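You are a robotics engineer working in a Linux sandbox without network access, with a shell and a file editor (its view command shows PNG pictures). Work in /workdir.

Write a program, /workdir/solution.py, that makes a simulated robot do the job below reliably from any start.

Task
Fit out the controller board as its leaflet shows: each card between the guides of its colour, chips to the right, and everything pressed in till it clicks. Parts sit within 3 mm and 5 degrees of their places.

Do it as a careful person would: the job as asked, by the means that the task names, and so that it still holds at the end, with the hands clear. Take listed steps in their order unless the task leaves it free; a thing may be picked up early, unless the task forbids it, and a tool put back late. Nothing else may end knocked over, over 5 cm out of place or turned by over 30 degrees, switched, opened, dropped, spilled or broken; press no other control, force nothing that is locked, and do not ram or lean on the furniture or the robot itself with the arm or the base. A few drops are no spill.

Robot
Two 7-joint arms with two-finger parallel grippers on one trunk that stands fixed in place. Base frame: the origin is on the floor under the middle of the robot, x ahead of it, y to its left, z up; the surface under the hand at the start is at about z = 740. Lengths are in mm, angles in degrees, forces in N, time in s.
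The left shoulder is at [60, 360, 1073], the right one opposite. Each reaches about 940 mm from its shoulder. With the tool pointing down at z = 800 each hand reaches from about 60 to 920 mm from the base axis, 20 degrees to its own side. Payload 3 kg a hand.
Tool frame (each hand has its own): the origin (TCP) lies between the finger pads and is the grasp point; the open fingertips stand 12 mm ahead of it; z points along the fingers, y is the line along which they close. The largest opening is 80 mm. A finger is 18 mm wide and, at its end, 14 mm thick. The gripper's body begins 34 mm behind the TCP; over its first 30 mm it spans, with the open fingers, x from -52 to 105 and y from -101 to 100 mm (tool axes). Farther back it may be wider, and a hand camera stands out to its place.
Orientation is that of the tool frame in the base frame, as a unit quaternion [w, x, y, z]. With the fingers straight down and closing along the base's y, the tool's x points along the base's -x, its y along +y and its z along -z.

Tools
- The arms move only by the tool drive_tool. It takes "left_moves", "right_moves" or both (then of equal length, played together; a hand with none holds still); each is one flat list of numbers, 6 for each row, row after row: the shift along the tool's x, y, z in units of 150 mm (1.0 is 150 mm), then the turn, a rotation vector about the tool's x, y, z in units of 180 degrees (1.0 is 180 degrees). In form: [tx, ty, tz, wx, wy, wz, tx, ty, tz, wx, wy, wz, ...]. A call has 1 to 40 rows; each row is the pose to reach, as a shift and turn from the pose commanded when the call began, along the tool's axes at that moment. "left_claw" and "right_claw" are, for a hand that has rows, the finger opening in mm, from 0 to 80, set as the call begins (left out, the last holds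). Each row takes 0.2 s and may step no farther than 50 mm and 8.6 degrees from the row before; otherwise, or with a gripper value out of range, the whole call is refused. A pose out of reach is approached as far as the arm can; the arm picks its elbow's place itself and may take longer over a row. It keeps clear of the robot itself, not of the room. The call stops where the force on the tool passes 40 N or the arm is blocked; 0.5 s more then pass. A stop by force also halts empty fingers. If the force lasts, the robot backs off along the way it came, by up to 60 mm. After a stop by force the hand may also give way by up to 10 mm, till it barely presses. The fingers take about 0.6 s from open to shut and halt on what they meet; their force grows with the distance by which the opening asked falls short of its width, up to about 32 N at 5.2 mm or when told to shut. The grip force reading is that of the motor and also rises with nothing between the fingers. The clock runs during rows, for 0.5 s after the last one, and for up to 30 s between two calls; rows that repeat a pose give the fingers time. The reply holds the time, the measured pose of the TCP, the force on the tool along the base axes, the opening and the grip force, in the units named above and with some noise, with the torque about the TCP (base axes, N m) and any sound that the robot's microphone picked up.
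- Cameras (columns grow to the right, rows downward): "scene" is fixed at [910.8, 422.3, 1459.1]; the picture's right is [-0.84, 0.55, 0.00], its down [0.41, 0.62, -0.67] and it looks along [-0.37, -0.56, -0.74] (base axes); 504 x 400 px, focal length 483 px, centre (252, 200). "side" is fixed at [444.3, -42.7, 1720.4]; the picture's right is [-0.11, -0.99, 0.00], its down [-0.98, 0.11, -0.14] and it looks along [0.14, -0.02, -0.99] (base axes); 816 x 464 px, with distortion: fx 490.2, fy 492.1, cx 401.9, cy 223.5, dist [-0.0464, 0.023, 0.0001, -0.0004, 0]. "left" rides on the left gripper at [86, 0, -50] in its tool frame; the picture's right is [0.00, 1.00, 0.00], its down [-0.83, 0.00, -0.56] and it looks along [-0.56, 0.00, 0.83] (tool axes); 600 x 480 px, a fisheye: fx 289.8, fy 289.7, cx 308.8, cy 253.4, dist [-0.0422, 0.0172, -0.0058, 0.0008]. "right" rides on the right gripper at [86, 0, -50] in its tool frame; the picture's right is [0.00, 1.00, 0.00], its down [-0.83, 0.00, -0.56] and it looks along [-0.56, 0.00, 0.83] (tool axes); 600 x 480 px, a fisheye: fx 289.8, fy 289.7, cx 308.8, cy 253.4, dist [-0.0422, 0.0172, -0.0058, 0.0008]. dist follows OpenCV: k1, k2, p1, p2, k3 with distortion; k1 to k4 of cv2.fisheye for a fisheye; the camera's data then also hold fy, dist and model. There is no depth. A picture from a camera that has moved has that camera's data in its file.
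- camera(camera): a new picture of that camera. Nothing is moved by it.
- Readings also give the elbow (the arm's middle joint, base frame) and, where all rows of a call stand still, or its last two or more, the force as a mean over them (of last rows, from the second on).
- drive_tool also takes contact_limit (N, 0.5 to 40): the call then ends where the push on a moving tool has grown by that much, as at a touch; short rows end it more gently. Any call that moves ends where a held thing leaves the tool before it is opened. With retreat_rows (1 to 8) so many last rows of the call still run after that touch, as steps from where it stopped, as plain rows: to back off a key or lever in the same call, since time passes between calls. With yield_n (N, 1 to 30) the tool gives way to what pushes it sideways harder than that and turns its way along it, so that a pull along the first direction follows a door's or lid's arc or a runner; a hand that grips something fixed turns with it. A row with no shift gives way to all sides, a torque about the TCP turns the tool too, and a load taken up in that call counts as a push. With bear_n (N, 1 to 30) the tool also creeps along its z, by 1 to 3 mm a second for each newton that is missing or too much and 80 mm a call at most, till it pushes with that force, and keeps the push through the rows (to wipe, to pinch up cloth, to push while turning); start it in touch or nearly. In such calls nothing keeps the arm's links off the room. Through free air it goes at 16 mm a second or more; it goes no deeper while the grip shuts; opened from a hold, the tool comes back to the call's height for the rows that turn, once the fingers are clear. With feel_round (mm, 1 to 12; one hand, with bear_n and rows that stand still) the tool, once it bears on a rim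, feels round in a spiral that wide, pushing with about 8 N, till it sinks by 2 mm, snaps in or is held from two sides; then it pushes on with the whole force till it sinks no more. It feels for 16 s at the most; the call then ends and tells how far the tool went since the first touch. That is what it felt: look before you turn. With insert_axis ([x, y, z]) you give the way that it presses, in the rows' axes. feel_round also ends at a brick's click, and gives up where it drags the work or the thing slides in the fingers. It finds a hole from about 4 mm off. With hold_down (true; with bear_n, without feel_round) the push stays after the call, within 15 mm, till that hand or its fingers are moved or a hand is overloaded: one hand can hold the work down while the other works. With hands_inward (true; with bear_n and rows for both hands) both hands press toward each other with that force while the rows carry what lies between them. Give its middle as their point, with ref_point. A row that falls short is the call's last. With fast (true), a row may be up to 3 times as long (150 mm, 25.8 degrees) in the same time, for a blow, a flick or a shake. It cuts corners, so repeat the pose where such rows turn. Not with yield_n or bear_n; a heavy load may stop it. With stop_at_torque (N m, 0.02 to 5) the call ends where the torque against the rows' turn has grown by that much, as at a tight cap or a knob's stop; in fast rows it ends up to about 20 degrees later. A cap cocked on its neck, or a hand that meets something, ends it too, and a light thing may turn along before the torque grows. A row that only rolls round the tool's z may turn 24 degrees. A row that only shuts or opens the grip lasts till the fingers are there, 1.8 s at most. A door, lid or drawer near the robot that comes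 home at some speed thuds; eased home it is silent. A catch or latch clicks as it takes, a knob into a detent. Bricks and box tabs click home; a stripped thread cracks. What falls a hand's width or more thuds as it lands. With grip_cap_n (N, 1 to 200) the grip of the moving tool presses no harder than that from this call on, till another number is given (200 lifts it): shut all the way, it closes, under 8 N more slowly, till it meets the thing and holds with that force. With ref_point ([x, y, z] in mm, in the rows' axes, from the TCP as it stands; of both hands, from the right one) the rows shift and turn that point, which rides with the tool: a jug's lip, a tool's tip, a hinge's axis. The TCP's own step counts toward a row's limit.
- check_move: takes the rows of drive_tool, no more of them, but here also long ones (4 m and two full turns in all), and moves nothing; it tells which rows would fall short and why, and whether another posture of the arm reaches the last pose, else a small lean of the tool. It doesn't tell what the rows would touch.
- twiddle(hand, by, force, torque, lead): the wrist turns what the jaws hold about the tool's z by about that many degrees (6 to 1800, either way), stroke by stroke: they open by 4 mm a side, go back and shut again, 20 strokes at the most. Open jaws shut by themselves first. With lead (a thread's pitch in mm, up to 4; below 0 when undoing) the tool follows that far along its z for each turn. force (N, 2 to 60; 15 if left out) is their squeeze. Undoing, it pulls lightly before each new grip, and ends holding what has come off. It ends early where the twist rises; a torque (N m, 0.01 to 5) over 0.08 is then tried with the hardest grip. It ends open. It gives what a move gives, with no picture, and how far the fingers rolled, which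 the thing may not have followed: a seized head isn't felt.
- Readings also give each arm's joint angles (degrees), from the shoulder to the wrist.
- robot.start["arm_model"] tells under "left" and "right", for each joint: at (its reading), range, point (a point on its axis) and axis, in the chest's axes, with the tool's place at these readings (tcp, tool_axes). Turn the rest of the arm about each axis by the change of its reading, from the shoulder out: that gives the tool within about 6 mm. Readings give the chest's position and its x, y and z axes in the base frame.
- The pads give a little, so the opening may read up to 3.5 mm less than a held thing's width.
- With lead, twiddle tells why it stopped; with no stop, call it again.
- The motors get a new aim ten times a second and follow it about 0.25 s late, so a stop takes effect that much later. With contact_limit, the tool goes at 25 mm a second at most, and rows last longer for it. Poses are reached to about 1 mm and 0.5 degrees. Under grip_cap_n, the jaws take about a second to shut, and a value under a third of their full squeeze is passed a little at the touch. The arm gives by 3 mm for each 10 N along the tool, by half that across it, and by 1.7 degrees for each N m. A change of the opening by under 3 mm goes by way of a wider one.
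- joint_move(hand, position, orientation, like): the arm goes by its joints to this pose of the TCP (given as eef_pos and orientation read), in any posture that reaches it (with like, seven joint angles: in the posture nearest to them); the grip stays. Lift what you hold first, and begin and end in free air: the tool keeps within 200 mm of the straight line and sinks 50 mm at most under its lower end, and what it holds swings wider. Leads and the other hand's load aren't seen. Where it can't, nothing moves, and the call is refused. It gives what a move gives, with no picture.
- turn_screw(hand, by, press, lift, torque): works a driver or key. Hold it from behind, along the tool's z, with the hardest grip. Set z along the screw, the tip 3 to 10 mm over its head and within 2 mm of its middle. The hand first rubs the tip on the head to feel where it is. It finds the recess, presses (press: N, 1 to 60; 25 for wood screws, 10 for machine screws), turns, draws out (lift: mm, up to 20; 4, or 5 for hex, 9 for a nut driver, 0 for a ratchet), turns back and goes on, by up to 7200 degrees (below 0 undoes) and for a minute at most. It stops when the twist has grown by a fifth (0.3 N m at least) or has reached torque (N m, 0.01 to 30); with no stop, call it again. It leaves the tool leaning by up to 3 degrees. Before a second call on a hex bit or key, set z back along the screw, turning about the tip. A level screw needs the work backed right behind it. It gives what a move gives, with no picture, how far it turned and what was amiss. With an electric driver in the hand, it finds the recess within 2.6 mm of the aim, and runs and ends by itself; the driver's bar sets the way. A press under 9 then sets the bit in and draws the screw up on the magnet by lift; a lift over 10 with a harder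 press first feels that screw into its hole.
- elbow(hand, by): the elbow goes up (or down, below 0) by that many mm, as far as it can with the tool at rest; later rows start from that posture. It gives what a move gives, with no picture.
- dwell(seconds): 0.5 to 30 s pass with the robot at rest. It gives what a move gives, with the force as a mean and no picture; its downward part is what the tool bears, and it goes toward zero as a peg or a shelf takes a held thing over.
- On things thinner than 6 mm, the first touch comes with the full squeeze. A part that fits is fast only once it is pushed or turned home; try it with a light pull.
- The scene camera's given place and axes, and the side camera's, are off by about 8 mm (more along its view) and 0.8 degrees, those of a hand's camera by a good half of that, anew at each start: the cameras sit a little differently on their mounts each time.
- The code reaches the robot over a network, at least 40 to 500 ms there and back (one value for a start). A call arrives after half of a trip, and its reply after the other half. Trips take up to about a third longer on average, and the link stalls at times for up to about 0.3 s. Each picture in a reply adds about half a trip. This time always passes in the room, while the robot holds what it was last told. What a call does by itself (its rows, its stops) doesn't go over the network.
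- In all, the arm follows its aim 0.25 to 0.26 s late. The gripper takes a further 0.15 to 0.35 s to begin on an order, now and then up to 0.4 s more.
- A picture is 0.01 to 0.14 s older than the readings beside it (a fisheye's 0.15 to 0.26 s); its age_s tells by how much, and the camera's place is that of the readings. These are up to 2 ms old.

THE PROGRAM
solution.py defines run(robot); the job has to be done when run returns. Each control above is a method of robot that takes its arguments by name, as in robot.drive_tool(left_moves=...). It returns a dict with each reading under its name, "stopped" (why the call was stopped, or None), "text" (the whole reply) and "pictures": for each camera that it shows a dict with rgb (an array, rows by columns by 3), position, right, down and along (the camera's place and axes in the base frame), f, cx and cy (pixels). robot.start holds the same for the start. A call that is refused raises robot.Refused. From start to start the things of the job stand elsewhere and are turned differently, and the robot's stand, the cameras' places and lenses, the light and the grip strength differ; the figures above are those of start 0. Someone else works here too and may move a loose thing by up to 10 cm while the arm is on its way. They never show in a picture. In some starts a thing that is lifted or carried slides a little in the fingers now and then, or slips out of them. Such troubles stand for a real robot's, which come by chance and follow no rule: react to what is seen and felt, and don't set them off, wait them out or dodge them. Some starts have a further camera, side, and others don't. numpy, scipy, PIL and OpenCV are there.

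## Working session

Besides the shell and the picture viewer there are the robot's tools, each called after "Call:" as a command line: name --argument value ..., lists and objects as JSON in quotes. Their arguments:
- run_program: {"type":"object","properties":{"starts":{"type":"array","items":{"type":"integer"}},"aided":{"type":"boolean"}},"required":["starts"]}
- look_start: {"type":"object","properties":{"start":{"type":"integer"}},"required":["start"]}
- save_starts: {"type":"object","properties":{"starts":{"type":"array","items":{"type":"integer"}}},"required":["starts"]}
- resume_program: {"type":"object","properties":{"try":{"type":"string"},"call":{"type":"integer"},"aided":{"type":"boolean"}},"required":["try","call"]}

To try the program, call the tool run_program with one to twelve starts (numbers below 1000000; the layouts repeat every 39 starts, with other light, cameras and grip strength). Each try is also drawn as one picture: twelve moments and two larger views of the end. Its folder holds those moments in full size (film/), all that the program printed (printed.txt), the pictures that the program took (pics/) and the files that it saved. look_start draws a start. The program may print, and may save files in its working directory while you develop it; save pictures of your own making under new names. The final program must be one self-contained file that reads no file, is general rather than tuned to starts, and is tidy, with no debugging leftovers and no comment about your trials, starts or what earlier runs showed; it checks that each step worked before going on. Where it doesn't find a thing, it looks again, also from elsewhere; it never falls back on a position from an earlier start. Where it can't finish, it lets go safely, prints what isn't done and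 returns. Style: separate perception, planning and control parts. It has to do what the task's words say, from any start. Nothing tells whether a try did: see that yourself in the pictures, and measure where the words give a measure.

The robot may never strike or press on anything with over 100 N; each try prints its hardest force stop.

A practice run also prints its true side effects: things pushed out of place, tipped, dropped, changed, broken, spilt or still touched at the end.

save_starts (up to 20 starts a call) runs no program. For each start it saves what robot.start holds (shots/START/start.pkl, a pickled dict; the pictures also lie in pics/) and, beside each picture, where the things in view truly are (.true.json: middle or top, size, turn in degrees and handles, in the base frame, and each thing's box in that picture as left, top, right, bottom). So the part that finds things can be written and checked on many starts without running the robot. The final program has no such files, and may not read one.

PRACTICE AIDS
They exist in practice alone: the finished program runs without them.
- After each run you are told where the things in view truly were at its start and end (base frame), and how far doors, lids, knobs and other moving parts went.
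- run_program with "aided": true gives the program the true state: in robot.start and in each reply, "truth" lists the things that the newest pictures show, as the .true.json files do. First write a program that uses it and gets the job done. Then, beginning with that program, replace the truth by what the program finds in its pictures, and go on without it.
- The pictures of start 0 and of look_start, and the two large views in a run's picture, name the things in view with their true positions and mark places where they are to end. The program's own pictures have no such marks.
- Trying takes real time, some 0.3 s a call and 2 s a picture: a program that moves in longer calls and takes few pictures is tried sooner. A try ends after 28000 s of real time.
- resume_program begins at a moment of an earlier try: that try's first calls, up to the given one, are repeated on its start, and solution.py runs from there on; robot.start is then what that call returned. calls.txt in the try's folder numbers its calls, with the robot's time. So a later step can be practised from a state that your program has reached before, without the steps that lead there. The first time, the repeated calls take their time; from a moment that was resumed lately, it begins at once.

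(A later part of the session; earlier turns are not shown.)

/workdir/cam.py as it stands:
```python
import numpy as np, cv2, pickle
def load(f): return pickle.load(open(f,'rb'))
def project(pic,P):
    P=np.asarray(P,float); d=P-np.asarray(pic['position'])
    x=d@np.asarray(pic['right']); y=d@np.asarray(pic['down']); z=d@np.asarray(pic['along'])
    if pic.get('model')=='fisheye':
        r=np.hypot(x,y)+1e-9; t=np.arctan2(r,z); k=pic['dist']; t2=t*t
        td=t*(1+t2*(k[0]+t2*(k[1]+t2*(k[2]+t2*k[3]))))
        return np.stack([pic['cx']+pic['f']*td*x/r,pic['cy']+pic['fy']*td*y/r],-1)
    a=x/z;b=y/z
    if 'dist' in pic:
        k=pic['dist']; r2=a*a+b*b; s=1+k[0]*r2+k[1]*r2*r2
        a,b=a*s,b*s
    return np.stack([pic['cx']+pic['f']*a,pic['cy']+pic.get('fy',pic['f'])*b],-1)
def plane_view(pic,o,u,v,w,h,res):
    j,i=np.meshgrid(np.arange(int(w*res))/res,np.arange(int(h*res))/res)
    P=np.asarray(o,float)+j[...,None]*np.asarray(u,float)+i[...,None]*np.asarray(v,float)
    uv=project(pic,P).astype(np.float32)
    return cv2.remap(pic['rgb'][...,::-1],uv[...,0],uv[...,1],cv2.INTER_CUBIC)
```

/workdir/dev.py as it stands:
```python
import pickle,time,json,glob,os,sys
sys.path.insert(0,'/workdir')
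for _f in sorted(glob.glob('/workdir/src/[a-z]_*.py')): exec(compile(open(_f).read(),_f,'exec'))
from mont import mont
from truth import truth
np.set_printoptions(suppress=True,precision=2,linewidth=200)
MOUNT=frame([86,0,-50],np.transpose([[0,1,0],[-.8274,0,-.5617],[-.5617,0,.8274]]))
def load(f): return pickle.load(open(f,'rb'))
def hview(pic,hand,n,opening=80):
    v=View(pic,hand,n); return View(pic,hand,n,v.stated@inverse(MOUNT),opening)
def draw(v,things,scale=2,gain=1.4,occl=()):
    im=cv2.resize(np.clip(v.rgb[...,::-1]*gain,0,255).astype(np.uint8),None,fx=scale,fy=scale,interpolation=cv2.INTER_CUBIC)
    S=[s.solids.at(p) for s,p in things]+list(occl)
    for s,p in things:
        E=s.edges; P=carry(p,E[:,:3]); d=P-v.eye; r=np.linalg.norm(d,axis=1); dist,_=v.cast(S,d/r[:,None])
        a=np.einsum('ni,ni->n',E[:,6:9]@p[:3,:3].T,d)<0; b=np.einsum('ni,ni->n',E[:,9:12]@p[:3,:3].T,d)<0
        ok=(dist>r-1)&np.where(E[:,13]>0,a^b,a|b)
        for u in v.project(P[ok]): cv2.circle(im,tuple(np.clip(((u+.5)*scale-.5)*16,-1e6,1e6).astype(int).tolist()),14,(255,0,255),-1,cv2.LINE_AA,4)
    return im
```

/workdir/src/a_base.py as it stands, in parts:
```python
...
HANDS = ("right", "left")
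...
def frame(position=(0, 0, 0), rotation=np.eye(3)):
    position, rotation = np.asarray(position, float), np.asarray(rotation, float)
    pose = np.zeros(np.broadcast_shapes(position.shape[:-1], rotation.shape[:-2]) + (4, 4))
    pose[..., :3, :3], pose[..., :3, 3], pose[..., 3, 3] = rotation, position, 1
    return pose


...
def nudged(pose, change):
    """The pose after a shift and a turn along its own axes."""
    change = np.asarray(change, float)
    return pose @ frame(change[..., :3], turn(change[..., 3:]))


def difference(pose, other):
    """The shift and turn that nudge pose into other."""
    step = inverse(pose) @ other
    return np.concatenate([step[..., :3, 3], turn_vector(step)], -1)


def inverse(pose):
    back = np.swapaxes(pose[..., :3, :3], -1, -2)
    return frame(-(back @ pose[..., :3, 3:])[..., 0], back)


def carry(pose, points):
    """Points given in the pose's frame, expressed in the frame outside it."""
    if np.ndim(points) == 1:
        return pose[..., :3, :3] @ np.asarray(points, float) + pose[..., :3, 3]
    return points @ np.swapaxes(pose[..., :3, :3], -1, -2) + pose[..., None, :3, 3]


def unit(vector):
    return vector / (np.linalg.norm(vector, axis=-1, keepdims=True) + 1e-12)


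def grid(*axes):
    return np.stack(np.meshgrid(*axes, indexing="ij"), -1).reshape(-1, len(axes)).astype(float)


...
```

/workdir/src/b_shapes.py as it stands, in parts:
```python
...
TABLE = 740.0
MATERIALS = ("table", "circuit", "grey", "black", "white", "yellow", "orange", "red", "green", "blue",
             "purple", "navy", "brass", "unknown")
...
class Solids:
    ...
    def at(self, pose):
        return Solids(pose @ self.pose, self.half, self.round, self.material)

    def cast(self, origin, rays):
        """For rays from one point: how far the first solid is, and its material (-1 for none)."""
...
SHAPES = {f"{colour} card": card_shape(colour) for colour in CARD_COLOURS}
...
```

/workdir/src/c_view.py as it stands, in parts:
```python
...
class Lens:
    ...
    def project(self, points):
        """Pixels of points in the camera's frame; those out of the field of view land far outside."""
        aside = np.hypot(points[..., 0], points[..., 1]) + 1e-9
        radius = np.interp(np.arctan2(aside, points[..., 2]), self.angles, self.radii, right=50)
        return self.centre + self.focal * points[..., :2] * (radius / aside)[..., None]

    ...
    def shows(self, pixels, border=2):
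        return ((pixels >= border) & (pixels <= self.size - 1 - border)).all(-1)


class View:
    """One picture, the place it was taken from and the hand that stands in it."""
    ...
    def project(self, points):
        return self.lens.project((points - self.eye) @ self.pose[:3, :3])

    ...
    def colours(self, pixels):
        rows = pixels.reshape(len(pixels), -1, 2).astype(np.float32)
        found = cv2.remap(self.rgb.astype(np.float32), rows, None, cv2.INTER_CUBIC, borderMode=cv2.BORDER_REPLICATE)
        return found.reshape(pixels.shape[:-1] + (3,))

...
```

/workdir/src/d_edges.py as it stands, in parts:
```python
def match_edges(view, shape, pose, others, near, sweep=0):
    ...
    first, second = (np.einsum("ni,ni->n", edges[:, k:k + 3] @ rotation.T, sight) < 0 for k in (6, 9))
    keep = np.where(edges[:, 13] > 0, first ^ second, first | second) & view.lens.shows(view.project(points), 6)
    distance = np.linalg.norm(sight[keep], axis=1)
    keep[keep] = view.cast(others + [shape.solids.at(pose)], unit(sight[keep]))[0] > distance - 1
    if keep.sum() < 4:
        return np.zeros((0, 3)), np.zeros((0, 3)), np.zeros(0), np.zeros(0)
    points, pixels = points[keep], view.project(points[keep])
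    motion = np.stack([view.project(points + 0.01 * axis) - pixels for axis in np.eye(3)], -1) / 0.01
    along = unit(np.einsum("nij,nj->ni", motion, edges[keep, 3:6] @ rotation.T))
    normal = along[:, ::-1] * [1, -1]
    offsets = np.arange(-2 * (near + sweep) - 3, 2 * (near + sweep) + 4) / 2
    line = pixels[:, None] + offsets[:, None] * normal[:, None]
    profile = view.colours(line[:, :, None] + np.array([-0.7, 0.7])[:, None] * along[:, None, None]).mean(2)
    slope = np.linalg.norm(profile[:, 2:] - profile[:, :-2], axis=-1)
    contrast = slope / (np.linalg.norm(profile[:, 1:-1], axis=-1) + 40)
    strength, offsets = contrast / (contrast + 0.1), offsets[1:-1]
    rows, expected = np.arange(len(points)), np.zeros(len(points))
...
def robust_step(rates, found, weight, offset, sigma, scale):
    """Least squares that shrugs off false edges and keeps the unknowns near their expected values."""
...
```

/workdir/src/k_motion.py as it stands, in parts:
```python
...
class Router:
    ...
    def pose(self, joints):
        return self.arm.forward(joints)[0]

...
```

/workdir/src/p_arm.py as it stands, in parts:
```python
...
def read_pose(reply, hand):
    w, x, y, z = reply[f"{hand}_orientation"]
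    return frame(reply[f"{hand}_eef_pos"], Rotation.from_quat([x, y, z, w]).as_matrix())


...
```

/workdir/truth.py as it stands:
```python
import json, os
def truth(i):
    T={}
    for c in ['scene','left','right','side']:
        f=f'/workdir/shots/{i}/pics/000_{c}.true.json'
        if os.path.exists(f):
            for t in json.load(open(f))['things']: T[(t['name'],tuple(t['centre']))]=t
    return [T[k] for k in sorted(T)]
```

```bash
cd /workdir; cat mont.py; cat > data.py <<'EOF'
from dev import *
def dataset(n):
    f=glob.glob(f'/workdir/runs/*_start{n}/data.pkl')[-1]
    st,out=load(f)
    for o in out: o[4]['rgb']=cv2.imdecode(o[4]['rgb'],1)
    return st,out
def alltruth(st,out):
    T={}
    for t in st['truth']+[t for o in out for t in (o[5] or [])]: T.setdefault((t['name'],tuple(np.round(np.array(t['centre'])/4))),t)
    return list(T.values())
EOF
python -c "
from data import *
st,out=dataset(390)
print([ (o[0],o[1]) for o in out]); print(st['pictures'].keys())
for t in alltruth(st,out): print(t)
ims=[cv2.resize(o[4]['rgb'][...,::-1],(450,360),interpolation=cv2.INTER_AREA) for o in out if o[0]=='survey']
ims+=[ims[0]*0]*(16-len(ims))
cv2.imwrite('v/a.png',np.vstack([np.hstack(ims[k:k+4]) for k in range(0,16,4)]))
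"
```

```text
import cv2, numpy as np, sys
def mont(files, cols, out, scale=1.0, labels=None):
    ims=[cv2.imread(f) if isinstance(f,str) else f for f in files]
    ims=[cv2.resize(i,None,fx=scale,fy=scale,interpolation=cv2.INTER_CUBIC if scale>1 else cv2.INTER_AREA) if scale!=1 else i.copy() for i in ims]
    h=max(i.shape[0] for i in ims); w=max(i.shape[1] for i in ims)
    rows=(len(ims)+cols-1)//cols
    M=np.zeros((rows*h,cols*w,3),np.uint8)
    for k,i in enumerate(ims):
        if labels: cv2.putText(i,str(labels[k]),(3,15),0,0.5,(0,255,255),1)
        M[k//cols*h:k//cols*h+i.shape[0],k%cols*w:k%cols*w+i.shape[1]]=i
    cv2.imwrite(out,M)
[('survey', 'left'), ('survey', 'left'), ('survey', 'left'), ('survey', 'left'), ('survey', 'left'), ('survey', 'left'), ('survey', 'left'), ('hover', 'left'), ('hover', 'left'), ('survey', 'right'), ('survey', 'right'), ('survey', 'right'), ('survey', 'right'), ('survey', 'right'), ('survey', 'right'), ('survey', 'right'), ('hover', 'right'), ('hover', 'right'), ('hover', 'right'), ('hover', 'right'), ('hover', 'right'), ('hover', 'right'), ('hover', 'right')]
dict_keys(['scene', 'right', 'left', 'side'])
{'name': 'white circuit card', 'centre': [558.0, 73.0, 787.0], 'size': [13.0, 70.0, 84.0], 'yaw': -89.0, 'tilt': 3, 'foot_top_z': [745.0, 829.0]}
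{'name': 'red circuit card', 'centre': [560.0, -1.0, 787.0], 'size': [16.0, 70.0, 84.0], 'yaw': -89.0, 'tilt': 3, 'foot_top_z': [745.0, 829.0]}
{'name': 'yellow circuit card', 'centre': [556.0, 143.0, 787.0], 'size': [16.0, 70.0, 84.0], 'yaw': -89.0, 'tilt': 3, 'foot_top_z': [745.0, 829.0]}
{'name': 'green circuit card', 'centre': [559.0, 35.0, 787.0], 'size': [16.0, 70.0, 84.0], 'yaw': -89.0, 'tilt': 3, 'foot_top_z': [745.0, 829.0]}
{'name': 'blue circuit card', 'centre': [557.0, 107.0, 787.0], 'size': [16.0, 70.0, 84.0], 'yaw': -89.0, 'tilt': 3, 'foot_top_z': [745.0, 829.0]}
{'name': 'relay', 'centre': [457.0, -83.0, 762.0], 'size': [21.0, 28.0, 44.0], 'yaw': -4.0, 'tilt': 0, 'foot_top_z': [740.0, 784.0]}
{'name': 'blade fuse', 'centre': [749.0, -277.0, 744.0], 'size': [9.0, 29.0, 30.0], 'yaw': 133.0, 'tilt': 90, 'foot_top_z': [740.0, 749.0]}
{'name': 'relay', 'centre': [438.0, 124.0, 762.0], 'size': [21.0, 28.0, 44.0], 'yaw': 49.0, 'tilt': 0, 'foot_top_z': [740.0, 784.0]}
{'name': 'blade fuse', 'centre': [573.0, -301.0, 744.0], 'size': [9.0, 29.0, 30.0], 'yaw': 40.0, 'tilt': 90, 'foot_top_z': [740.0, 749.0]}
{'name': 'green loop plug', 'centre': [649.0, -228.0, 759.0], 'size': [33.0, 14.0, 38.0], 'yaw': -56.0, 'tilt': 0, 'foot_top_z': [740.0, 778.0]}
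{'name': 'orange loop plug', 'centre': [659.0, -291.0, 759.0], 'size': [21.0, 14.0, 38.0], 'yaw': -84.0, 'tilt': 0, 'foot_top_z': [740.0, 778.0]}
{'name': 'capacitor', 'centre': [403.0, -237.0, 763.0], 'size': [30.0, 30.0, 46.0], 'yaw': 34.0, 'tilt': 0, 'foot_top_z': [740.0, 786.0]}
{'name': 'memory cell', 'centre': [483.0, -150.0, 757.0], 'size': [17.0, 17.0, 34.0], 'yaw': 23.0, 'tilt': 0, 'foot_top_z': [740.0, 774.0]}
{'name': 'card stand', 'centre': [558.0, 75.0, 753.0], 'size': [180.0, 82.0, 27.0], 'yaw': -89.0, 'tilt': 0, 'foot_top_z': [740.0, 767.0]}
{'name': 'parts block', 'centre': [575.0, -118.0, 747.0], 'size': [157.0, 50.0, 15.0], 'yaw': -90.0, 'tilt': 0, 'foot_top_z': [740.0, 755.0]}
{'name': 'force sensor', 'centre': [585.0, 525.0, 752.0], 'size': [36.0, 36.0, 24.0], 'yaw': -90.0, 'tilt': 0, 'foot_top_z': [740.0, 764.0]}
{'name': 'stop button', 'centre': [665.0, 520.0, 752.0], 'size': [34.0, 34.0, 24.0], 'yaw': -90.0, 'tilt': 0, 'foot_top_z': [740.0, 764.0]}
{'name': 'controller leaflet', 'centre': [931.0, -19.0, 873.0], 'size': [420.0, 193.0, 265.0], 'yaw': -88.0, 'tilt': 0, 'foot_top_z': [740.0, 1005.0]}
```

View /workdir/v/a.png

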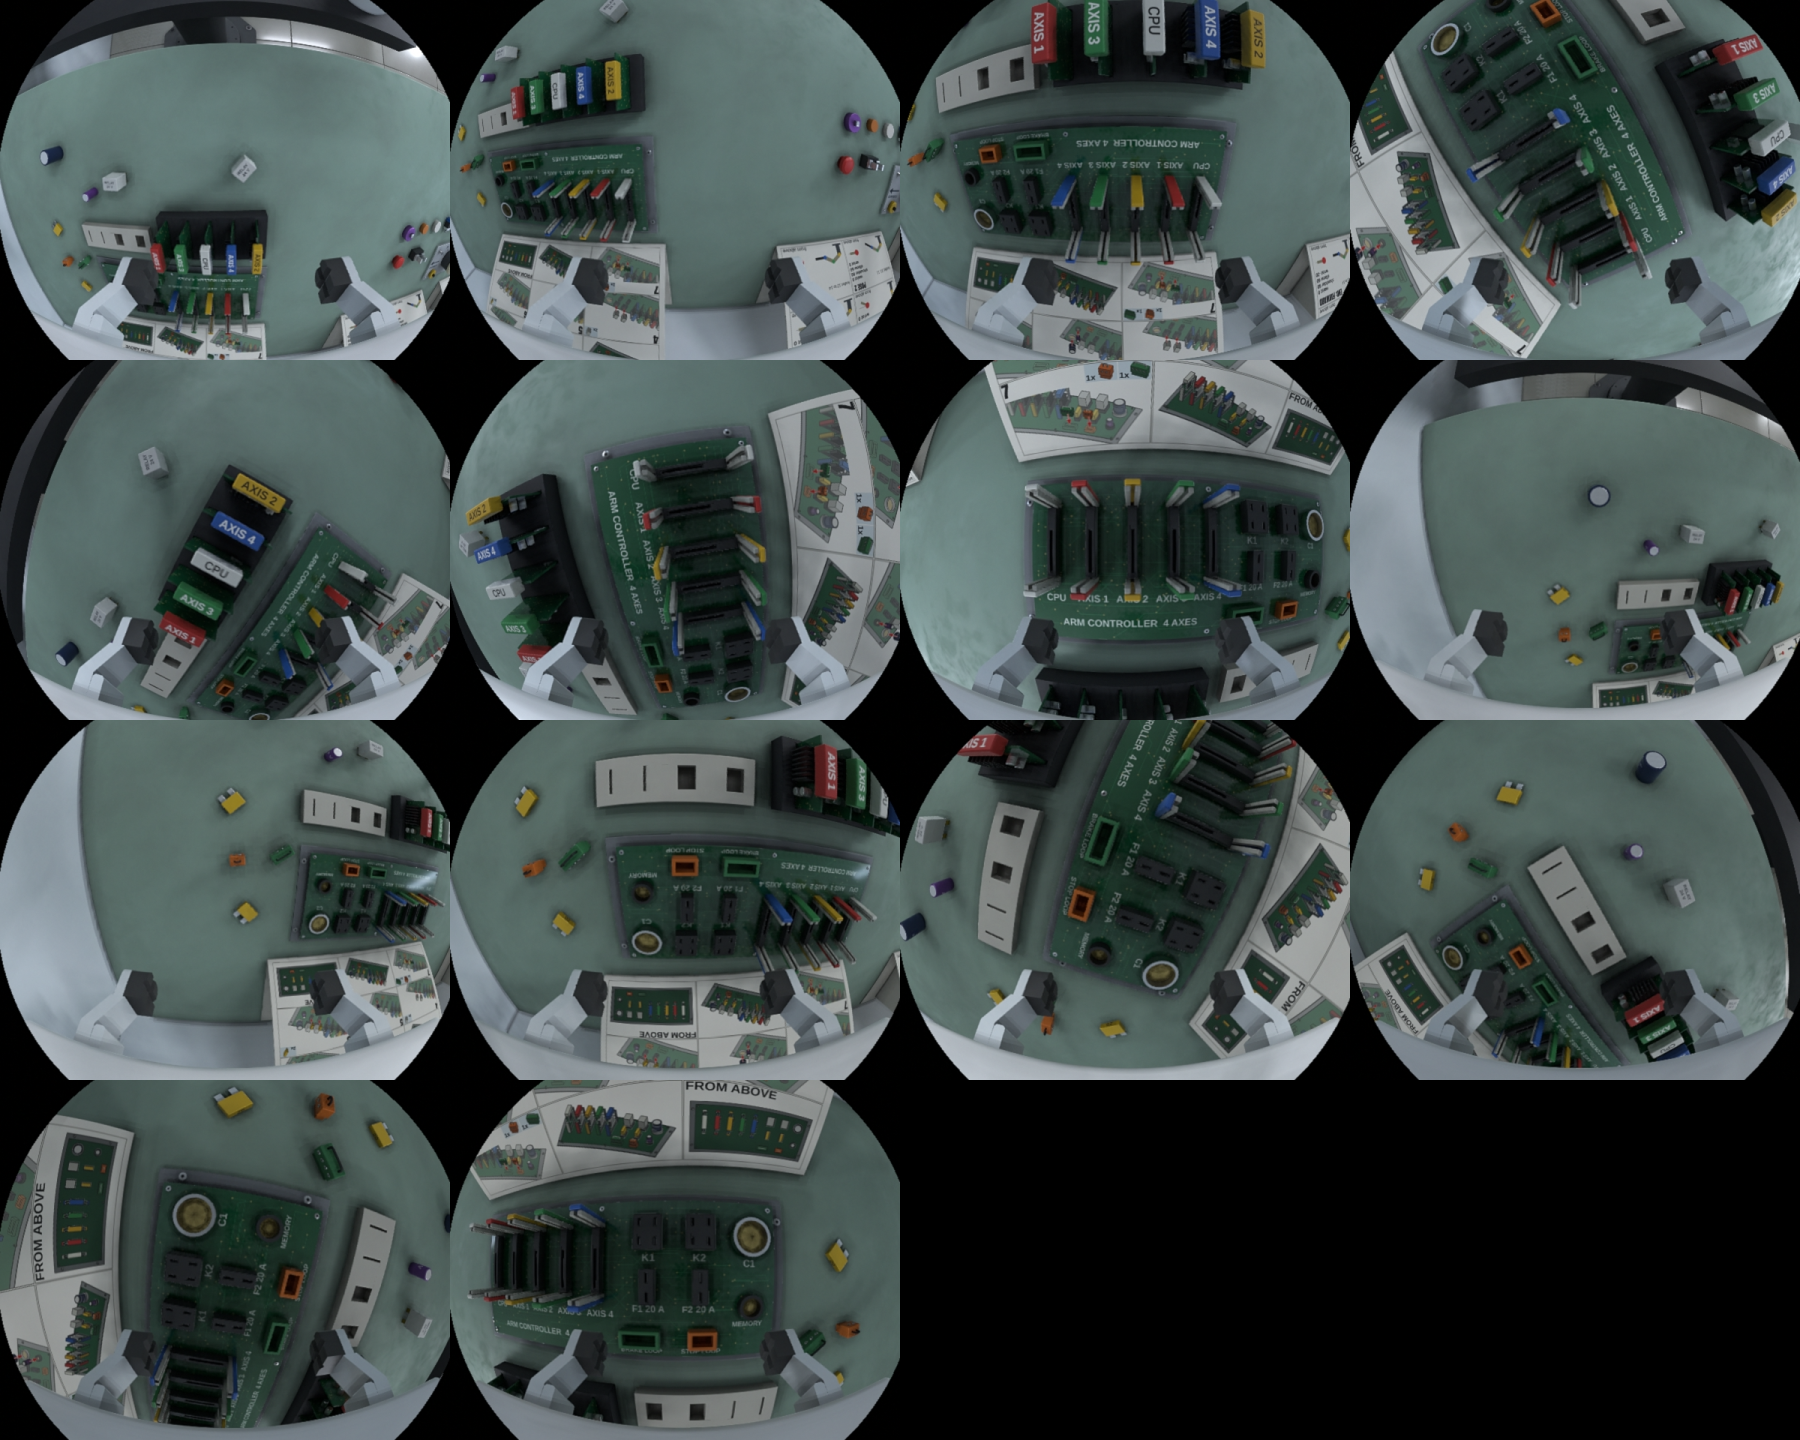

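```bash
cd /workdir; cat ba.py; python -c "
from data import *
ims=[]
for n in (391,393,394,398,407,411,418,390):
    st,out=dataset(n)
    S=[o for o in out if o[0]=='survey' and o[1]=='right']
    ims+=[cv2.resize(S[2][4]['rgb'][...,::-1],(450,360),interpolation=cv2.INTER_AREA), cv2.resize(st['pictures']['scene']['rgb'][...,::-1],(450,360),interpolation=cv2.INTER_AREA)]
    print(n,list(st['pictures']),S[2][4]['rgb'].shape,st['pictures']['scene']['rgb'].shape, S[2][4]['age_s'])
cv2.imwrite('v/a.png',np.vstack([np.hstack(ims[k:k+4]) for k in range(0,16,4)]))
"
```

```text
from cam import *
from scipy.spatial.transform import Rotation as Rot
from scipy.optimize import least_squares
from scipy.sparse import lil_matrix
def corrected(p,h):
    R=np.stack([p['right'],p['down'],p['along']],1); U,_,V=np.linalg.svd(R); R=U@V
    q=dict(p); q['position']=np.asarray(p['position'])+R@h[:3]; R=R@Rot.from_rotvec(np.radians(h[3:6])).as_matrix()
    q['right'],q['down'],q['along']=R.T
    return q
def track(pics,H,zb,box,res=3,search=8):
    x1,y1,w,hh=box
    def rect(p): 
        a=plane_view(p,[x1,y1,zb],[0,-1,0],[-1,0,0],w,hh,res)[...,2].astype(np.float32)
        return a
    C=[corrected(p,h) for p,h in zip(pics,H)]
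    I=[rect(p) for p in C]
    med=np.median(I,0).astype(np.float32)
    return C,I,med
if __name__=='__main__':
    import sys
    names=[f'R{k}' for k in range(16)]+[f'L{k}' for k in range(9)]
    pics=[load(f'runs/007_start0/{n}.pkl') for n in names]; hand=[0 if n[0]=='R' else 1 for n in names]
    h=np.zeros((2,6)); zb=748; res=3; box=(815,200,400,190)
    for it,search in enumerate((12,4,2)):
        C,I,med=track(pics,[h[k] for k in hand],zb,box,res)
        obs=[]; X=[]
        for ref,(c0,c1) in ((9,(200,390)),(16+7,(10,200))):
            m=np.zeros(I[0].shape,np.uint8); m[10*res:-15*res,c0*res:c1*res]=1
            if ref>15: m[:115*res]=0
            T=I[ref] if it==0 else med
            for (u,v) in cv2.goodFeaturesToTrack(cv2.GaussianBlur(T,(0,0),2),70,0.01,6*res,mask=m,blockSize=15)[:,0].astype(int):
                r=7*res; s=search*res; o=[]
                if min(u,v)<r+s or v+r+s>=T.shape[0] or u+r+s>=T.shape[1]: continue
                t=T[v-r:v+r+1,u-r:u+r+1]
                for k in range(len(I)):
                    c=cv2.matchTemplate(I[k][v-r-s:v+r+s+1,u-r-s:u+r+s+1],t,cv2.TM_CCOEFF_NORMED)
                    j,i=np.unravel_index(c.argmax(),c.shape)
                    if c.max()<0.88 or min(i,j)==0 or max(i,j)==2*s: continue
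                    di=.5*(c[j,i-1]-c[j,i+1])/(c[j,i-1]-2*c[j,i]+c[j,i+1]); dj=.5*(c[j-1,i]-c[j+1,i])/(c[j-1,i]-2*c[j,i]+c[j+1,i])
                    P=np.array([box[0]-(v+j+dj-s)/res,box[1]-(u+i+di-s)/res,zb])
                    o.append((k,len(X),*project(C[k],P)))
                if len(o)>=6: obs+=o; X.append([box[0]-v/res,box[1]-u/res,zb])
        obs=np.array(obs); X=np.array(X); K=obs[:,0].astype(int); J=obs[:,1].astype(int)
        def fun(x):
            hh=x[:12].reshape(2,6); P=x[12:].reshape(-1,3); r=np.zeros((len(obs),2))
            for k in range(len(pics)):
                m=K==k; r[m]=project(corrected(pics[k],hh[hand[k]]),P[J[m]])-obs[m,2:]
            return r.ravel()
        S=lil_matrix((2*len(obs),12+X.size)); S[:,:12]=1
        for n,j in enumerate(J): S[2*n:2*n+2,12+3*j:15+3*j]=1
        x=np.r_[h.ravel(),X.ravel()]
        from scipy.optimize._numdiff import approx_derivative
        for sc in (3,2,1,.5,.5,.3,.3,.3):
            r=fun(x); Jm=approx_derivative(fun,x,method='2-point',abs_step=1e-4,sparsity=S).tocsr()
            w=np.repeat(1/(1+(r.reshape(-1,2)**2).sum(1)/sc**2),2)
            A=(Jm.T@Jm.multiply(w[:,None])).toarray(); x=x-np.linalg.solve(A+1e-5*np.eye(len(x)),Jm.T@(w*r))
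        h=x[:12].reshape(2,6); X=x[12:].reshape(-1,3); r=fun(x).reshape(-1,2)
        zb=np.median(X[:,2])
        print(len(obs),len(X),'h',h.round(2),'zb',zb,'med res',np.median(np.hypot(*r.T)))
    for k in range(len(pics)): print(names[k],(K==k).sum(),np.median(r[K==k],0).round(2),np.median(np.hypot(*r[K==k].T)).round(2))
    print(np.sort(X[:,2]).round(1))
    np.save('h007.npy',h)
    cv2.imwrite('v/a.png',np.clip(med*1.6,0,255))
    out={}
    for k,n in enumerate(names):
        m=K==k; c=corrected(pics[k],h[hand[k]])
        X2=X.copy(); X2[:,2]=zb
        f=lambda d: np.r_[(project(corrected(c,d),X2[J[m]])-obs[m,2:]).ravel(), d[:3]*.3,d[3:]*2]
        s=least_squares(f,np.zeros(6),loss='soft_l1',f_scale=.2); print(n,s.x.round(2),np.median(abs(s.fun)).round(2))
        out[n]=corrected(c,s.x)
    for n in [f'R{k}' for k in range(16,19)]+[f'P{k}' for k in range(18)]+[f'L{k}' for k in range(9,13)]:
        out[n]=corrected(load(f'runs/007_start0/{n}.pkl'),h[int(n[0]=='L')])
    pickle.dump(out,open('cal007.pkl','wb'))
391 ['scene', 'right', 'left', 'side'] (480, 600, 3) (400, 504, 3) 0.178
393 ['scene', 'right', 'left', 'side'] (480, 600, 3) (400, 504, 3) 0.179
394 ['scene', 'right', 'left', 'side'] (480, 600, 3) (400, 504, 3) 0.221
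398 ['scene', 'right', 'left', 'side'] (480, 600, 3) (400, 504, 3) 0.249
407 ['scene', 'right', 'left', 'side'] (480, 600, 3) (400, 504, 3) 0.185
411 ['scene', 'right', 'left', 'side'] (480, 600, 3) (400, 504, 3) 0.211
418 ['scene', 'right', 'left', 'side'] (480, 600, 3) (400, 504, 3) 0.182
390 ['scene', 'right', 'left', 'side'] (480, 600, 3) (400, 504, 3) 0.206
```

View /workdir/v/a.png

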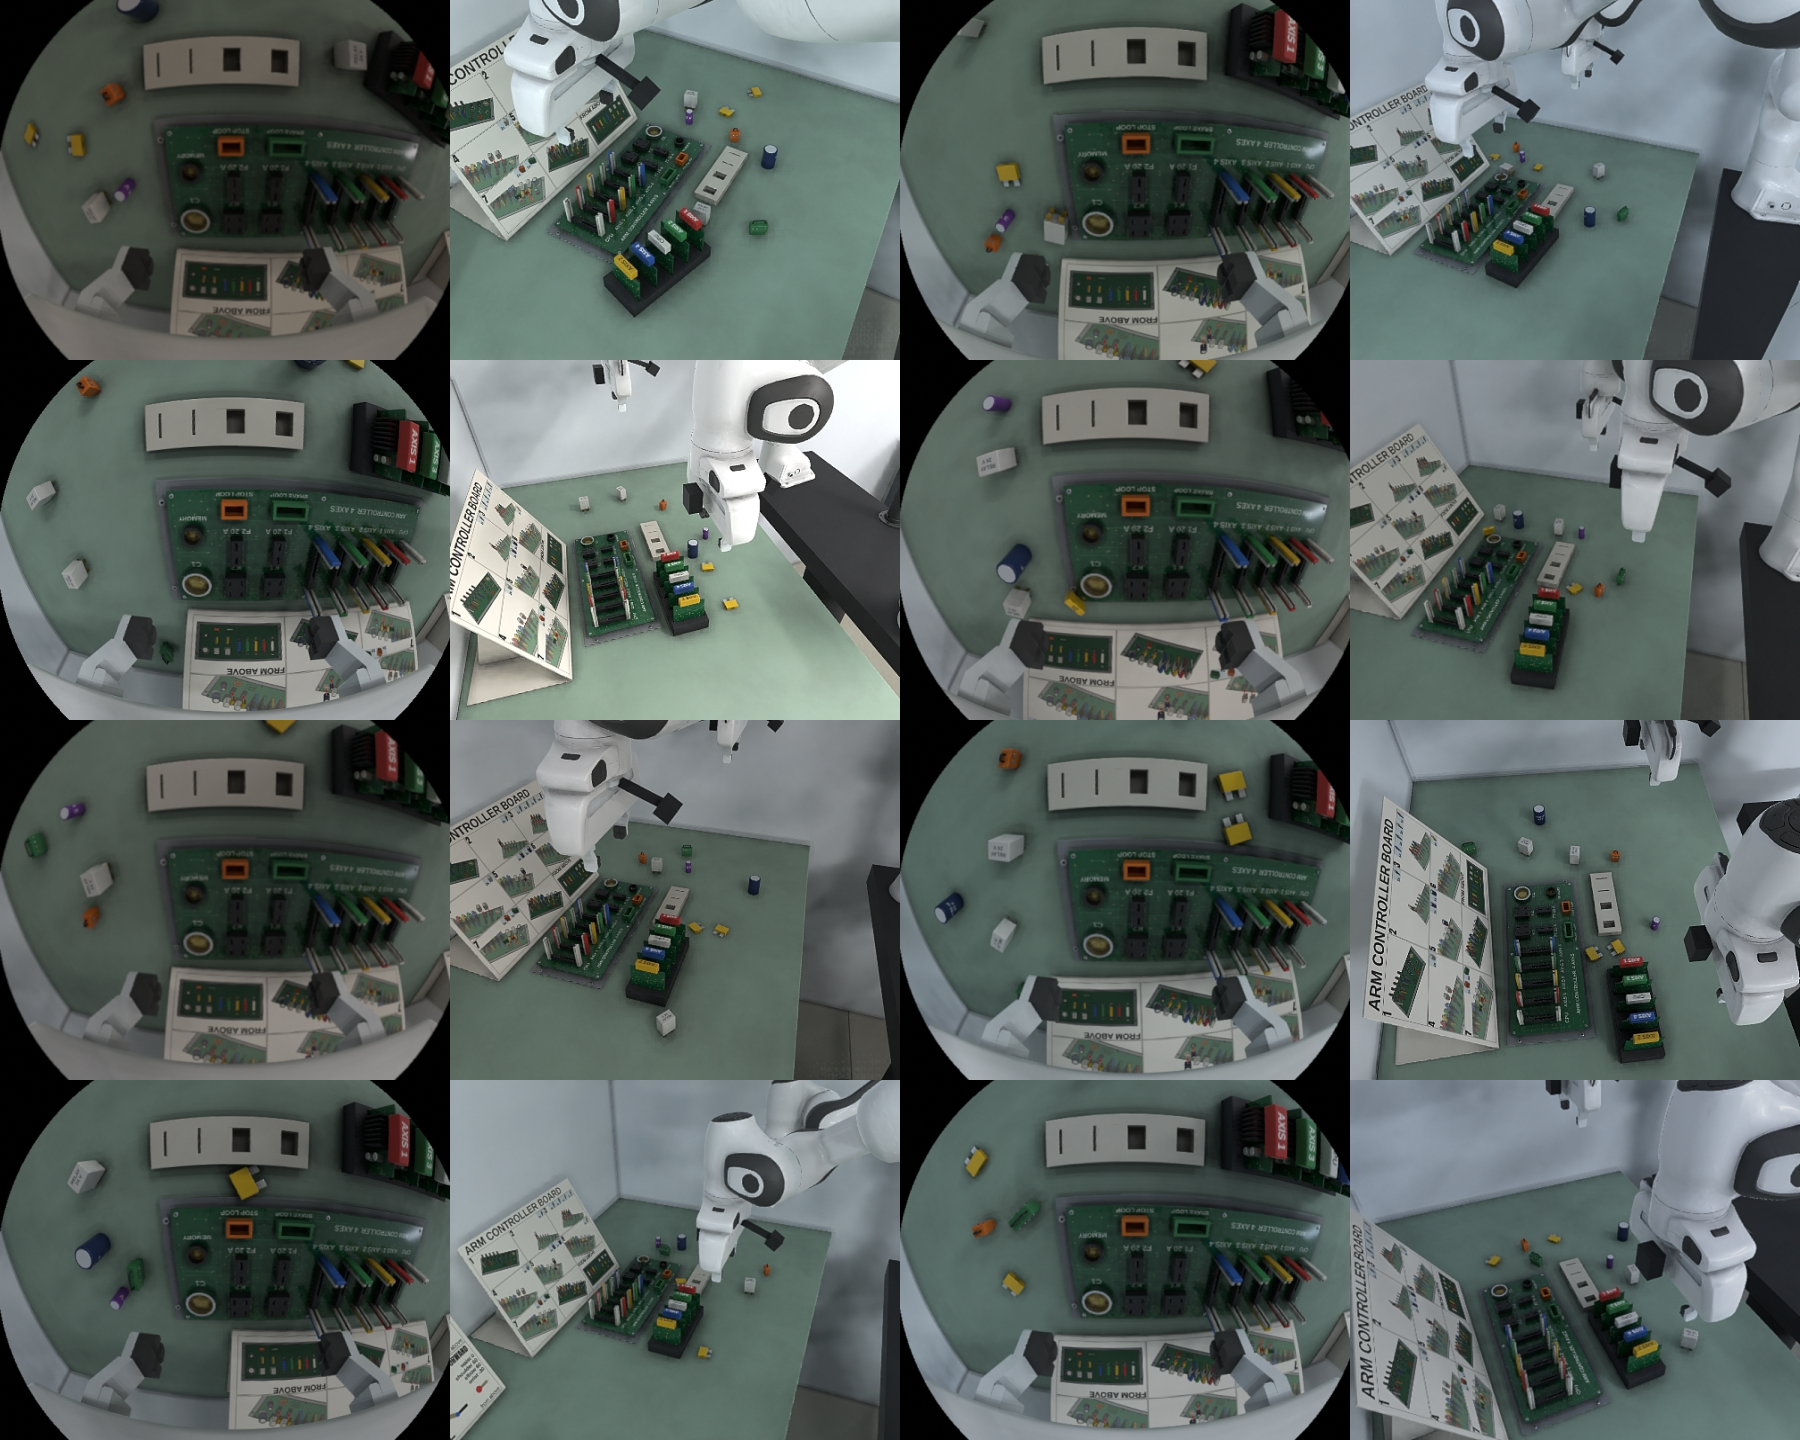

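```bash
cd /workdir; cat > src/f_calibrate.py <<'EOF'
PRINT_HEIGHT, PRINT_SCALE, PATCH = 12, 1.5, 10


def match_printing(views, board, others, reach):
    """The same marks of the board's printing in pairs of views: view numbers and rays in the cameras."""
    axes = [np.arange(-half, half, 1 / PRINT_SCALE) for half in (105, 200)]
    plane = carry(board, grid(*axes, [PRINT_HEIGHT])).reshape(len(axes[0]), -1, 3)
    reach, solids = int(reach * PRINT_SCALE), others + [SHAPES["board"].solids.at(board)]
    flats, bare = [], []
    for view in views:
        flats.append(view.colours(view.project(plane)).mean(-1))
        points = plane[2::5, 2::5].reshape(-1, 3)
        seen = view.cast(solids, unit(points - view.eye))[1] == MATERIALS.index("circuit")
        seen &= view.lens.shows(view.project(points)) & (np.linalg.norm(points - view.eye, axis=1) < 370)
        seen = cv2.resize(seen.reshape(plane[2::5, 2::5].shape[:2]).astype(np.float32), plane.shape[1::-1])
        bare.append(cv2.blur(seen, (2 * PATCH, 2 * PATCH)) > 0.8)
    matches = []
    for i, flat in enumerate(flats):
        marks = cv2.goodFeaturesToTrack(cv2.GaussianBlur(flat, (0, 0), 1), 40, 0.03, PATCH, blockSize=9,
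                                        mask=bare[i].astype(np.uint8))
        marks = [] if marks is None else marks[:, 0, ::-1].astype(int)
        for j in range(i):
            shared = [mark for mark in marks if bare[j][tuple(mark)]]
            if len(shared) < 4:
                continue
            likeness = [cv2.matchTemplate(window(flats[j], mark, PATCH + reach), window(flat, mark, PATCH),
                                          cv2.TM_CCOEFF_NORMED) for mark in shared]
            votes = cv2.GaussianBlur((np.clip(likeness, 0, 1) ** 6).sum(0), (0, 0), 2)
            common = np.array(np.unravel_index(votes.argmax(), votes.shape))
            for mark, scores in zip(shared, likeness):
                offset, score = summit(window(scores, common, 6))
                if score > 0.8:
                    moved = np.append((common - reach + offset) / PRINT_SCALE, 0) @ board[:3, :3].T
                    matches.append((i, j, *(unit(plane[tuple(mark)] + shift - views[k].eye) @ views[k].pose[:3, :3]
                                            for k, shift in ((i, 0), (j, moved)))))
    return [np.array(column) for column in zip(*matches)]


def window(image, centre, radius):
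    return cv2.getRectSubPix(image, (2 * radius + 1,) * 2, (float(centre[1]), float(centre[0])))


def summit(scores):
    """Where the highest score lies from the middle, between the pixels, and its value."""
    row, column = np.unravel_index(scores.argmax(), scores.shape)
    if min(row, column) == 0 or max(row, column) == len(scores) - 1:
        return np.zeros(2), 0
    before, top, after = (scores[[row + k, row], [column, column + k]] for k in (-1, 0, 1))
    return [row, column] + (after - before) / (2 * (2 * top - before - after) + 1e-9) - len(scores) // 2, top[0]


def calibrate_mounts(views, board, others, errors, reach):
    """How each hand's camera sits off its stated place, such that all views agree on the printing."""
    matches = match_printing(views, board, others, reach)
    if not matches:
        return errors, 0
    stated = np.array([view.stated for view in views])
    owner = [HANDS.index(view.camera) for view in views]

    def gaps(unknowns):
        poses = nudged(stated, unknowns[:12].reshape(2, 6)[owner])
        ends = []
        for index, rays in zip(matches[:2], matches[2:]):
            eye, way = poses[index, :3, 3], np.einsum("nij,nj->ni", poses[index, :3, :3], rays)
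            ends.append(eye + way * (TABLE + PRINT_HEIGHT + unknowns[12] - eye[:, 2:]) / way[:, 2:])
        return (ends[0] - ends[1])[:, :2].ravel()

    unknowns, sigma = np.append(errors, 0), np.array([4, 4, 4, 0.6, 0.6, 0.6] * 2 + [0.3])
    for scale in (4, 2, 1, 0.5, 0.3):
        gap = gaps(unknowns)
        rates = np.transpose([gaps(unknowns + step) - gap for step in np.eye(13) * 1e-3]) / 1e-3
        weight = 1 / (1 + (gap / max(scale, np.median(np.abs(gap)))) ** 2)
        unknowns = unknowns + robust_step(rates, -gap, weight, unknowns, sigma, scale)
    print(len(gap)//2, np.median(abs(gaps(unknowns))).round(2), unknowns)
    return unknowns[:12].reshape(2, 6), np.mean(np.abs(gaps(unknowns)) < 0.5)
EOF
cat > t_ba.py <<'EOF'
from data import *
def true_board(st,out):
    b=[t for t in alltruth(st,out) if t['name']=='parts block'][0]['centre']
    return frame([b[0]+145,round((b[1]+108.5)/10)*10,TABLE])
def mkviews(out): return [View(o[4],o[1],k,o[2],o[3]) for k,o in enumerate(out)]
if __name__=='__main__':
  for n in (390,391,393,394,398,407,411,418):
    st,out=dataset(n); V=mkviews(out); B=true_board(st,out); S=[v for v,o in zip(V,out) if o[0]=='survey']
    e=np.zeros((2,6)); t=time.time()
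    for reach in (16,5,4):
        e,q=calibrate_mounts(S,B,[],e,reach)
        for v in V: v.pose=nudged(v.stated,e[HANDS.index(v.camera)])
    print(n,q,time.time()-t); np.save(f'tmp/e{n}.npy',e)
    if n in (390,391):
      for sub in (S[::2],S[1::2]): calibrate_mounts(sub,B,[],e,4)
EOF
python t_ba.py
```

```text
1388 0.47 [-0.85  1.32  0.75 -0.17  0.21 -0.37 -3.3  -0.71  4.77  0.19  0.25 -0.26 -0.24]
1465 0.46 [-0.92  1.27  0.56 -0.16  0.22 -0.41 -3.17 -0.75  4.77  0.17  0.22 -0.25 -0.17]
1453 0.47 [-0.91  1.22  0.57 -0.17  0.22 -0.42 -3.17 -0.74  4.77  0.18  0.22 -0.25 -0.17]
390 0.518582243633861 2.5351123809814453
307 0.16 [-2.68  1.35  0.14 -0.11  0.8  -0.22 -2.68 -2.13  5.36 -0.17  0.19 -0.22 -0.1 ]
348 0.17 [-2.35  1.74  0.47 -0.17  0.39 -0.33 -3.44 -0.09  4.18  0.3   0.28 -0.33  0.08]
1372 0.34 [ 4.54  0.99 -5.65 -0.24 -0.22  0.24 -3.89  1.95 -1.03 -0.4   0.28 -0.39 -0.28]
1520 0.33 [ 4.63  0.97 -5.61 -0.25 -0.24  0.25 -3.89  1.95 -1.02 -0.4   0.28 -0.39 -0.28]
1513 0.33 [ 4.61  0.97 -5.6  -0.25 -0.24  0.25 -3.92  1.95 -1.03 -0.4   0.28 -0.39 -0.29]
391 0.6596166556510245 2.4426989555358887
335 0.25 [ 4.13  1.49 -5.61 -0.11 -0.07  0.34 -2.6   1.7  -0.72 -0.46  0.1  -0.24 -0.14]
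337 0.24 [ 2.86  1.44 -5.48 -0.21  0.05  0.21 -3.87  2.31 -1.61 -0.36  0.27 -0.47 -0.17]
1346 0.41 [ 0.26  3.06 10.17  0.09 -0.19  0.24  2.66 -2.28  5.01 -0.01  0.42  0.15 -0.16]
1508 0.41 [ 0.2   3.13  9.99  0.12 -0.17  0.26  2.81 -2.31  5.09 -0.01  0.39  0.17 -0.15]
1451 0.41 [ 0.14  3.22  9.88  0.14 -0.15  0.27  2.81 -2.34  5.09 -0.02  0.39  0.18 -0.15]
393 0.5592694693314956 2.2631657123565674
1286 0.33 [ 1.23 -3.69 -1.77 -0.63  0.09 -0.48  3.64  1.65 -2.41 -0.18  0.57 -0.37 -0.17]
1335 0.34 [ 1.28 -3.67 -1.75 -0.62  0.08 -0.48  3.65  1.62 -2.39 -0.18  0.57 -0.38 -0.19]
1344 0.34 [ 1.3  -3.69 -1.74 -0.63  0.07 -0.48  3.69  1.64 -2.38 -0.18  0.57 -0.38 -0.18]
394 0.6168154761904762 2.2988054752349854
772 0.49 [  1.12  -1.01  11.99  -0.29  -0.32  -0.73   2.4    0.8  -12.05  -0.02   0.35  -0.21   0.3 ]
1192 0.55 [  0.87  -1.11  11.77  -0.33  -0.23  -0.61   2.11   0.64 -12.13  -0.06   0.42  -0.25   0.37]
1202 0.55 [  0.82  -1.16  11.72  -0.34  -0.2   -0.6    2.09   0.69 -12.13  -0.05   0.42  -0.25   0.36]
398 0.4704658901830283 2.0114214420318604
660 0.2 [-1.49 -1.54 -4.49 -0.38  0.11 -0.09 -4.6  -4.91 -5.16 -0.21 -0.01 -0.16  0.17]
662 0.19 [-1.49 -1.48 -4.44 -0.37  0.11 -0.09 -4.55 -4.91 -5.17 -0.22 -0.02 -0.16  0.16]
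666 0.19 [-1.49 -1.49 -4.46 -0.37  0.11 -0.09 -4.56 -4.9  -5.17 -0.21 -0.02 -0.16  0.17]
407 0.8581081081081081 1.5060224533081055
1363 0.24 [-3.54 -1.31 -1.33  0.42  0.34 -0.51  4.16 -2.21 -3.32 -0.28 -0.02  0.09 -0.34]
1456 0.25 [-3.58 -1.32 -1.3   0.42  0.35 -0.5   4.11 -2.12 -3.37 -0.26 -0.01  0.09 -0.36]
1456 0.25 [-3.57 -1.35 -1.29  0.42  0.35 -0.5   4.11 -2.11 -3.36 -0.26 -0.01  0.09 -0.38]
411 0.7345467032967034 2.2701146602630615
838 0.19 [-4.72  1.54 -1.66  0.39 -0.05 -0.32  1.    3.39  4.35 -0.42 -0.18 -0.23 -0.3 ]
932 0.2 [-4.79  1.46 -1.58  0.37 -0.04 -0.31  0.78  3.39  4.41 -0.42 -0.13 -0.25 -0.32]
929 0.21 [-4.78  1.44 -1.58  0.37 -0.04 -0.31  0.81  3.38  4.41 -0.42 -0.13 -0.25 -0.31]
418 0.790096878363832 1.732104778289795
```

```bash
cd /workdir; cat > t_wob.py <<'EOF'
from t_ba import *
from scipy.optimize import least_squares
for n in (390,398):
    st,out=dataset(n); V=mkviews(out); B=true_board(st,out); S=[v for v,o in zip(V,out) if o[0]=='survey']; e=np.load(f'tmp/e{n}.npy')
    for v in V: v.pose=nudged(v.stated,e[HANDS.index(v.camera)])
    M=match_printing(S,B,[],4)
    stated=np.array([v.stated for v in S]); owner=[HANDS.index(v.camera) for v in S]
    def gaps(u):
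        poses=nudged(stated,u[:12].reshape(2,6)[owner]+u[13:].reshape(-1,6)); E=[]
        for i,r in zip(M[:2],M[2:]):
            eye,way=poses[i,:3,3],np.einsum('nij,nj->ni',poses[i,:3,:3],r); E.append(eye+way*(752+u[12]-eye[:,2:])/way[:,2:])
        return (E[0]-E[1])[:,:2].ravel()
    sig=np.r_[[6,6,6,.6,.6,.6]*2,.3,[.5,.5,.5,.15,.15,.15]*len(S)]
    r=least_squares(lambda u:np.r_[gaps(u),u/sig*.3],np.r_[e.ravel(),0,np.zeros(6*len(S))],loss='soft_l1',f_scale=.3)
    print(n,r.x[:13],np.median(abs(gaps(r.x))))
    m={h:inverse(read_pose(st,h))@View(st['pictures'][h],h,0).stated for h in HANDS}
    for k,v in enumerate(S): print(k,v.camera,((M[0]==k)|(M[1]==k)).sum(),r.x[13:].reshape(-1,6)[k],difference(v.tool@m[v.camera],v.stated),round(out[v.number][4]['age_s'],2))
EOF
python t_wob.py; head -c 1500 runs/012_start390/calls.txt
```

```text
390 [-2.33  1.45  0.24 -0.15  0.57 -0.31 -3.02 -0.25  4.64  0.26  0.22 -0.41  0.02] 0.060790834820238615
0 left 0 [-0. -0. -0.  0.  0.  0.] [ 0.28 -0.07  0.05  0.08 -0.07 -0.04] 0.18
1 left 155 [ 0.04  0.03  0.29  0.12 -0.07 -0.07] [-0.36 -0.05  0.2  -0.06  0.08  0.06] 0.17
2 left 333 [ 0.1  -0.53  0.   -0.09  0.14  0.07] [-0.12 -0.15  0.12 -0.11 -0.08 -0.02] 0.18
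3 left 316 [-0.77  0.24 -0.16  0.05  0.09 -0.08] [ 0.06  0.69  0.34  0.04 -0.09  0.09] 0.17
4 left 274 [-0.16  0.29  1.   -0.12 -0.02 -0.12] [-0.29 -0.28 -0.33 -0.1   0.03  0.11] 0.16
5 left 259 [ 0.15  0.04 -0.38 -0.03  0.01  0.07] [-1.22  0.25  0.42  0.09  0.06 -0.06] 0.18
6 left 258 [ 0.33 -0.19 -0.24  0.08 -0.13  0.09] [-0.34  0.84  0.3   0.07 -0.02  0.07] 0.15
7 right 0 [ 0.  0.  0. -0. -0.  0.] [-0.   -0.19 -0.39 -0.02  0.02  0.04] 0.21
8 right 43 [ 0.05  0.06 -0.21 -0.11  0.24 -0.01] [ 0.41 -0.46  0.03 -0.07 -0.05  0.09] 0.2
9 right 286 [-0.24  0.05  0.58 -0.07 -0.17  0.08] [ 0.2  -0.31  0.04  0.04  0.05  0.03] 0.21
10 right 270 [ 0.06 -0.31 -0.22  0.03  0.08  0.06] [ 0.59 -0.45 -0.21  0.02  0.07  0.03] 0.19
11 right 253 [ 0.08 -0.2   0.49 -0.01 -0.02 -0.06] [ 0.09 -0.13 -0.43  0.05 -0.09  0.13] 0.2
12 right 236 [ 0.85  0.18 -0.1   0.04 -0.07  0.  ] [-0.44 -0.41  0.04 -0.03 -0.03  0.11] 0.21
13 right 227 [-0.78  0.19 -0.26  0.08  0.03 -0.09] [-0.17 -0.86 -0.08  0.02  0.04  0.1 ] 0.2
398 [ -0.68  -0.36  11.9   -0.17   0.19  -0.37   2.54   1.02 -11.44   0.05   0.31  -0.37  -0.03] 0.06711423628644297
0 left 0 [-0.  0.  0. -0. -0. -0.] [-0.25 -0.27 -0.16 -0.08  0.04  0.01] 0.18
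1 left 77 [-0.1  -0.06  0.1   0.07  0.01 -0.1 ] [ 0.15 -0.12  0.23 -0.06  0.13 -0.  ] 0.21
2 left 304 [ 0.46 -0.    0.35  0.04  0.08  0.04] [-0.52  0.25  0.17 -0.08  0.04 -0.18] 0.2
3 left 295 [-0.28  0.25 -0.49  0.07 -0.09  0.13] [ 0.6   0.67  0.3   0.01  0.   -0.07] 0.21
4 left 230 [-0.22  0.13  0.02 -0.16  0.01 -0.18] [-1.07  0.31  0.6   0.12  0.13 -0.11] 0.19
5 left 239 [ 0.25 -0.33 -0.1  -0.06  0.01  0.04] [-0.9   1.26  0.59  0.12  0.05 -0.15] 0.21
6 right 0 [-0. -0.  0.  0. -0.  0.] [ 0.02  0.    0.13 -0.04  0.01  0.12] 0.25
7 right 65 [ 0.25 -0.13  0.52 -0.03  0.06  0.09] [ 0.01  0.02  0.   -0.01  0.07  0.04] 0.23
8 right 259 [-1.51 -0.22  0.51  0.17 -0.1   0.  ] [ 1.1  -0.51 -1.22 -0.47 -0.11  0.12] 0.25
9 right 234 [ 0.1   0.13 -0.05 -0.08  0.08 -0.03] [-0.09 -0.19 -0.24  0.09  0.12  0.08] 0.23
10 right 238 [ 0.38 -0.25 -0.02 -0.07 -0.05 -0.12] [ 0.05  0.85  0.11  0.02 -0.06  0.11] 0.23
11 right 245 [ 0.25  0.48 -0.5  -0.02  0.05  0.44] [-0.    0.18  1.05  0.01 -0.17  0.04] 0.23
12 right 224 [-0.59  0.07 -0.3   0.07 -0.03 -0.22] [ 0.21 -0.4   0.08  0.06 -0.13  0.21] 0.24
1 1.9 s joint_move
2 3.3 s joint_move
3 3.4 s camera
4 5.3 s joint_move
5 5.5 s camera
6 6.8 s joint_move
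7 6.9 s camera
8 9.0 s joint_move
9 9.1 s camera
10 12.2 s joint_move
11 12.3 s camera
12 14.1 s joint_move
13 14.3 s camera
14 16.6 s joint_move
15 16.7 s camera
16 18.2 s drive_tool
17 22.0 s joint_move
18 22.1 s camera
19 24.0 s joint_move
20 24.1 s camera
21 25.4 s drive_tool
22 27.4 s joint_move
23 28.9 s joint_move
24 29.1 s camera
25 31.1 s joint_move
26 31.3 s camera
27 32.6 s joint_move
28 32.7 s camera
29 35.0 s joint_move
30 35.1 s camera
31 38.4 s joint_move
32 38.5 s camera
33 40.3 s joint_move
34 40.4 s camera
35 42.6 s joint_move
36 42.7 s camera
37 44.6 s drive_tool
38 46.9 s joint_move
39 47.0 s camera
40 49.3 s joint_move
41 49.4 s camera
42 52.3 s joint_move
43 52.4 s camera
44 55.9 s joint_move
45 56.0 s camera
46 59.2 s joint_move
47 59.3 s camera
48 63.4 s joint_move
49 63.5 s camera
50 68.3 s joint_move
51 68.4 s camera
52 69.9 s drive_tool
53 73.1 s joint_move
```

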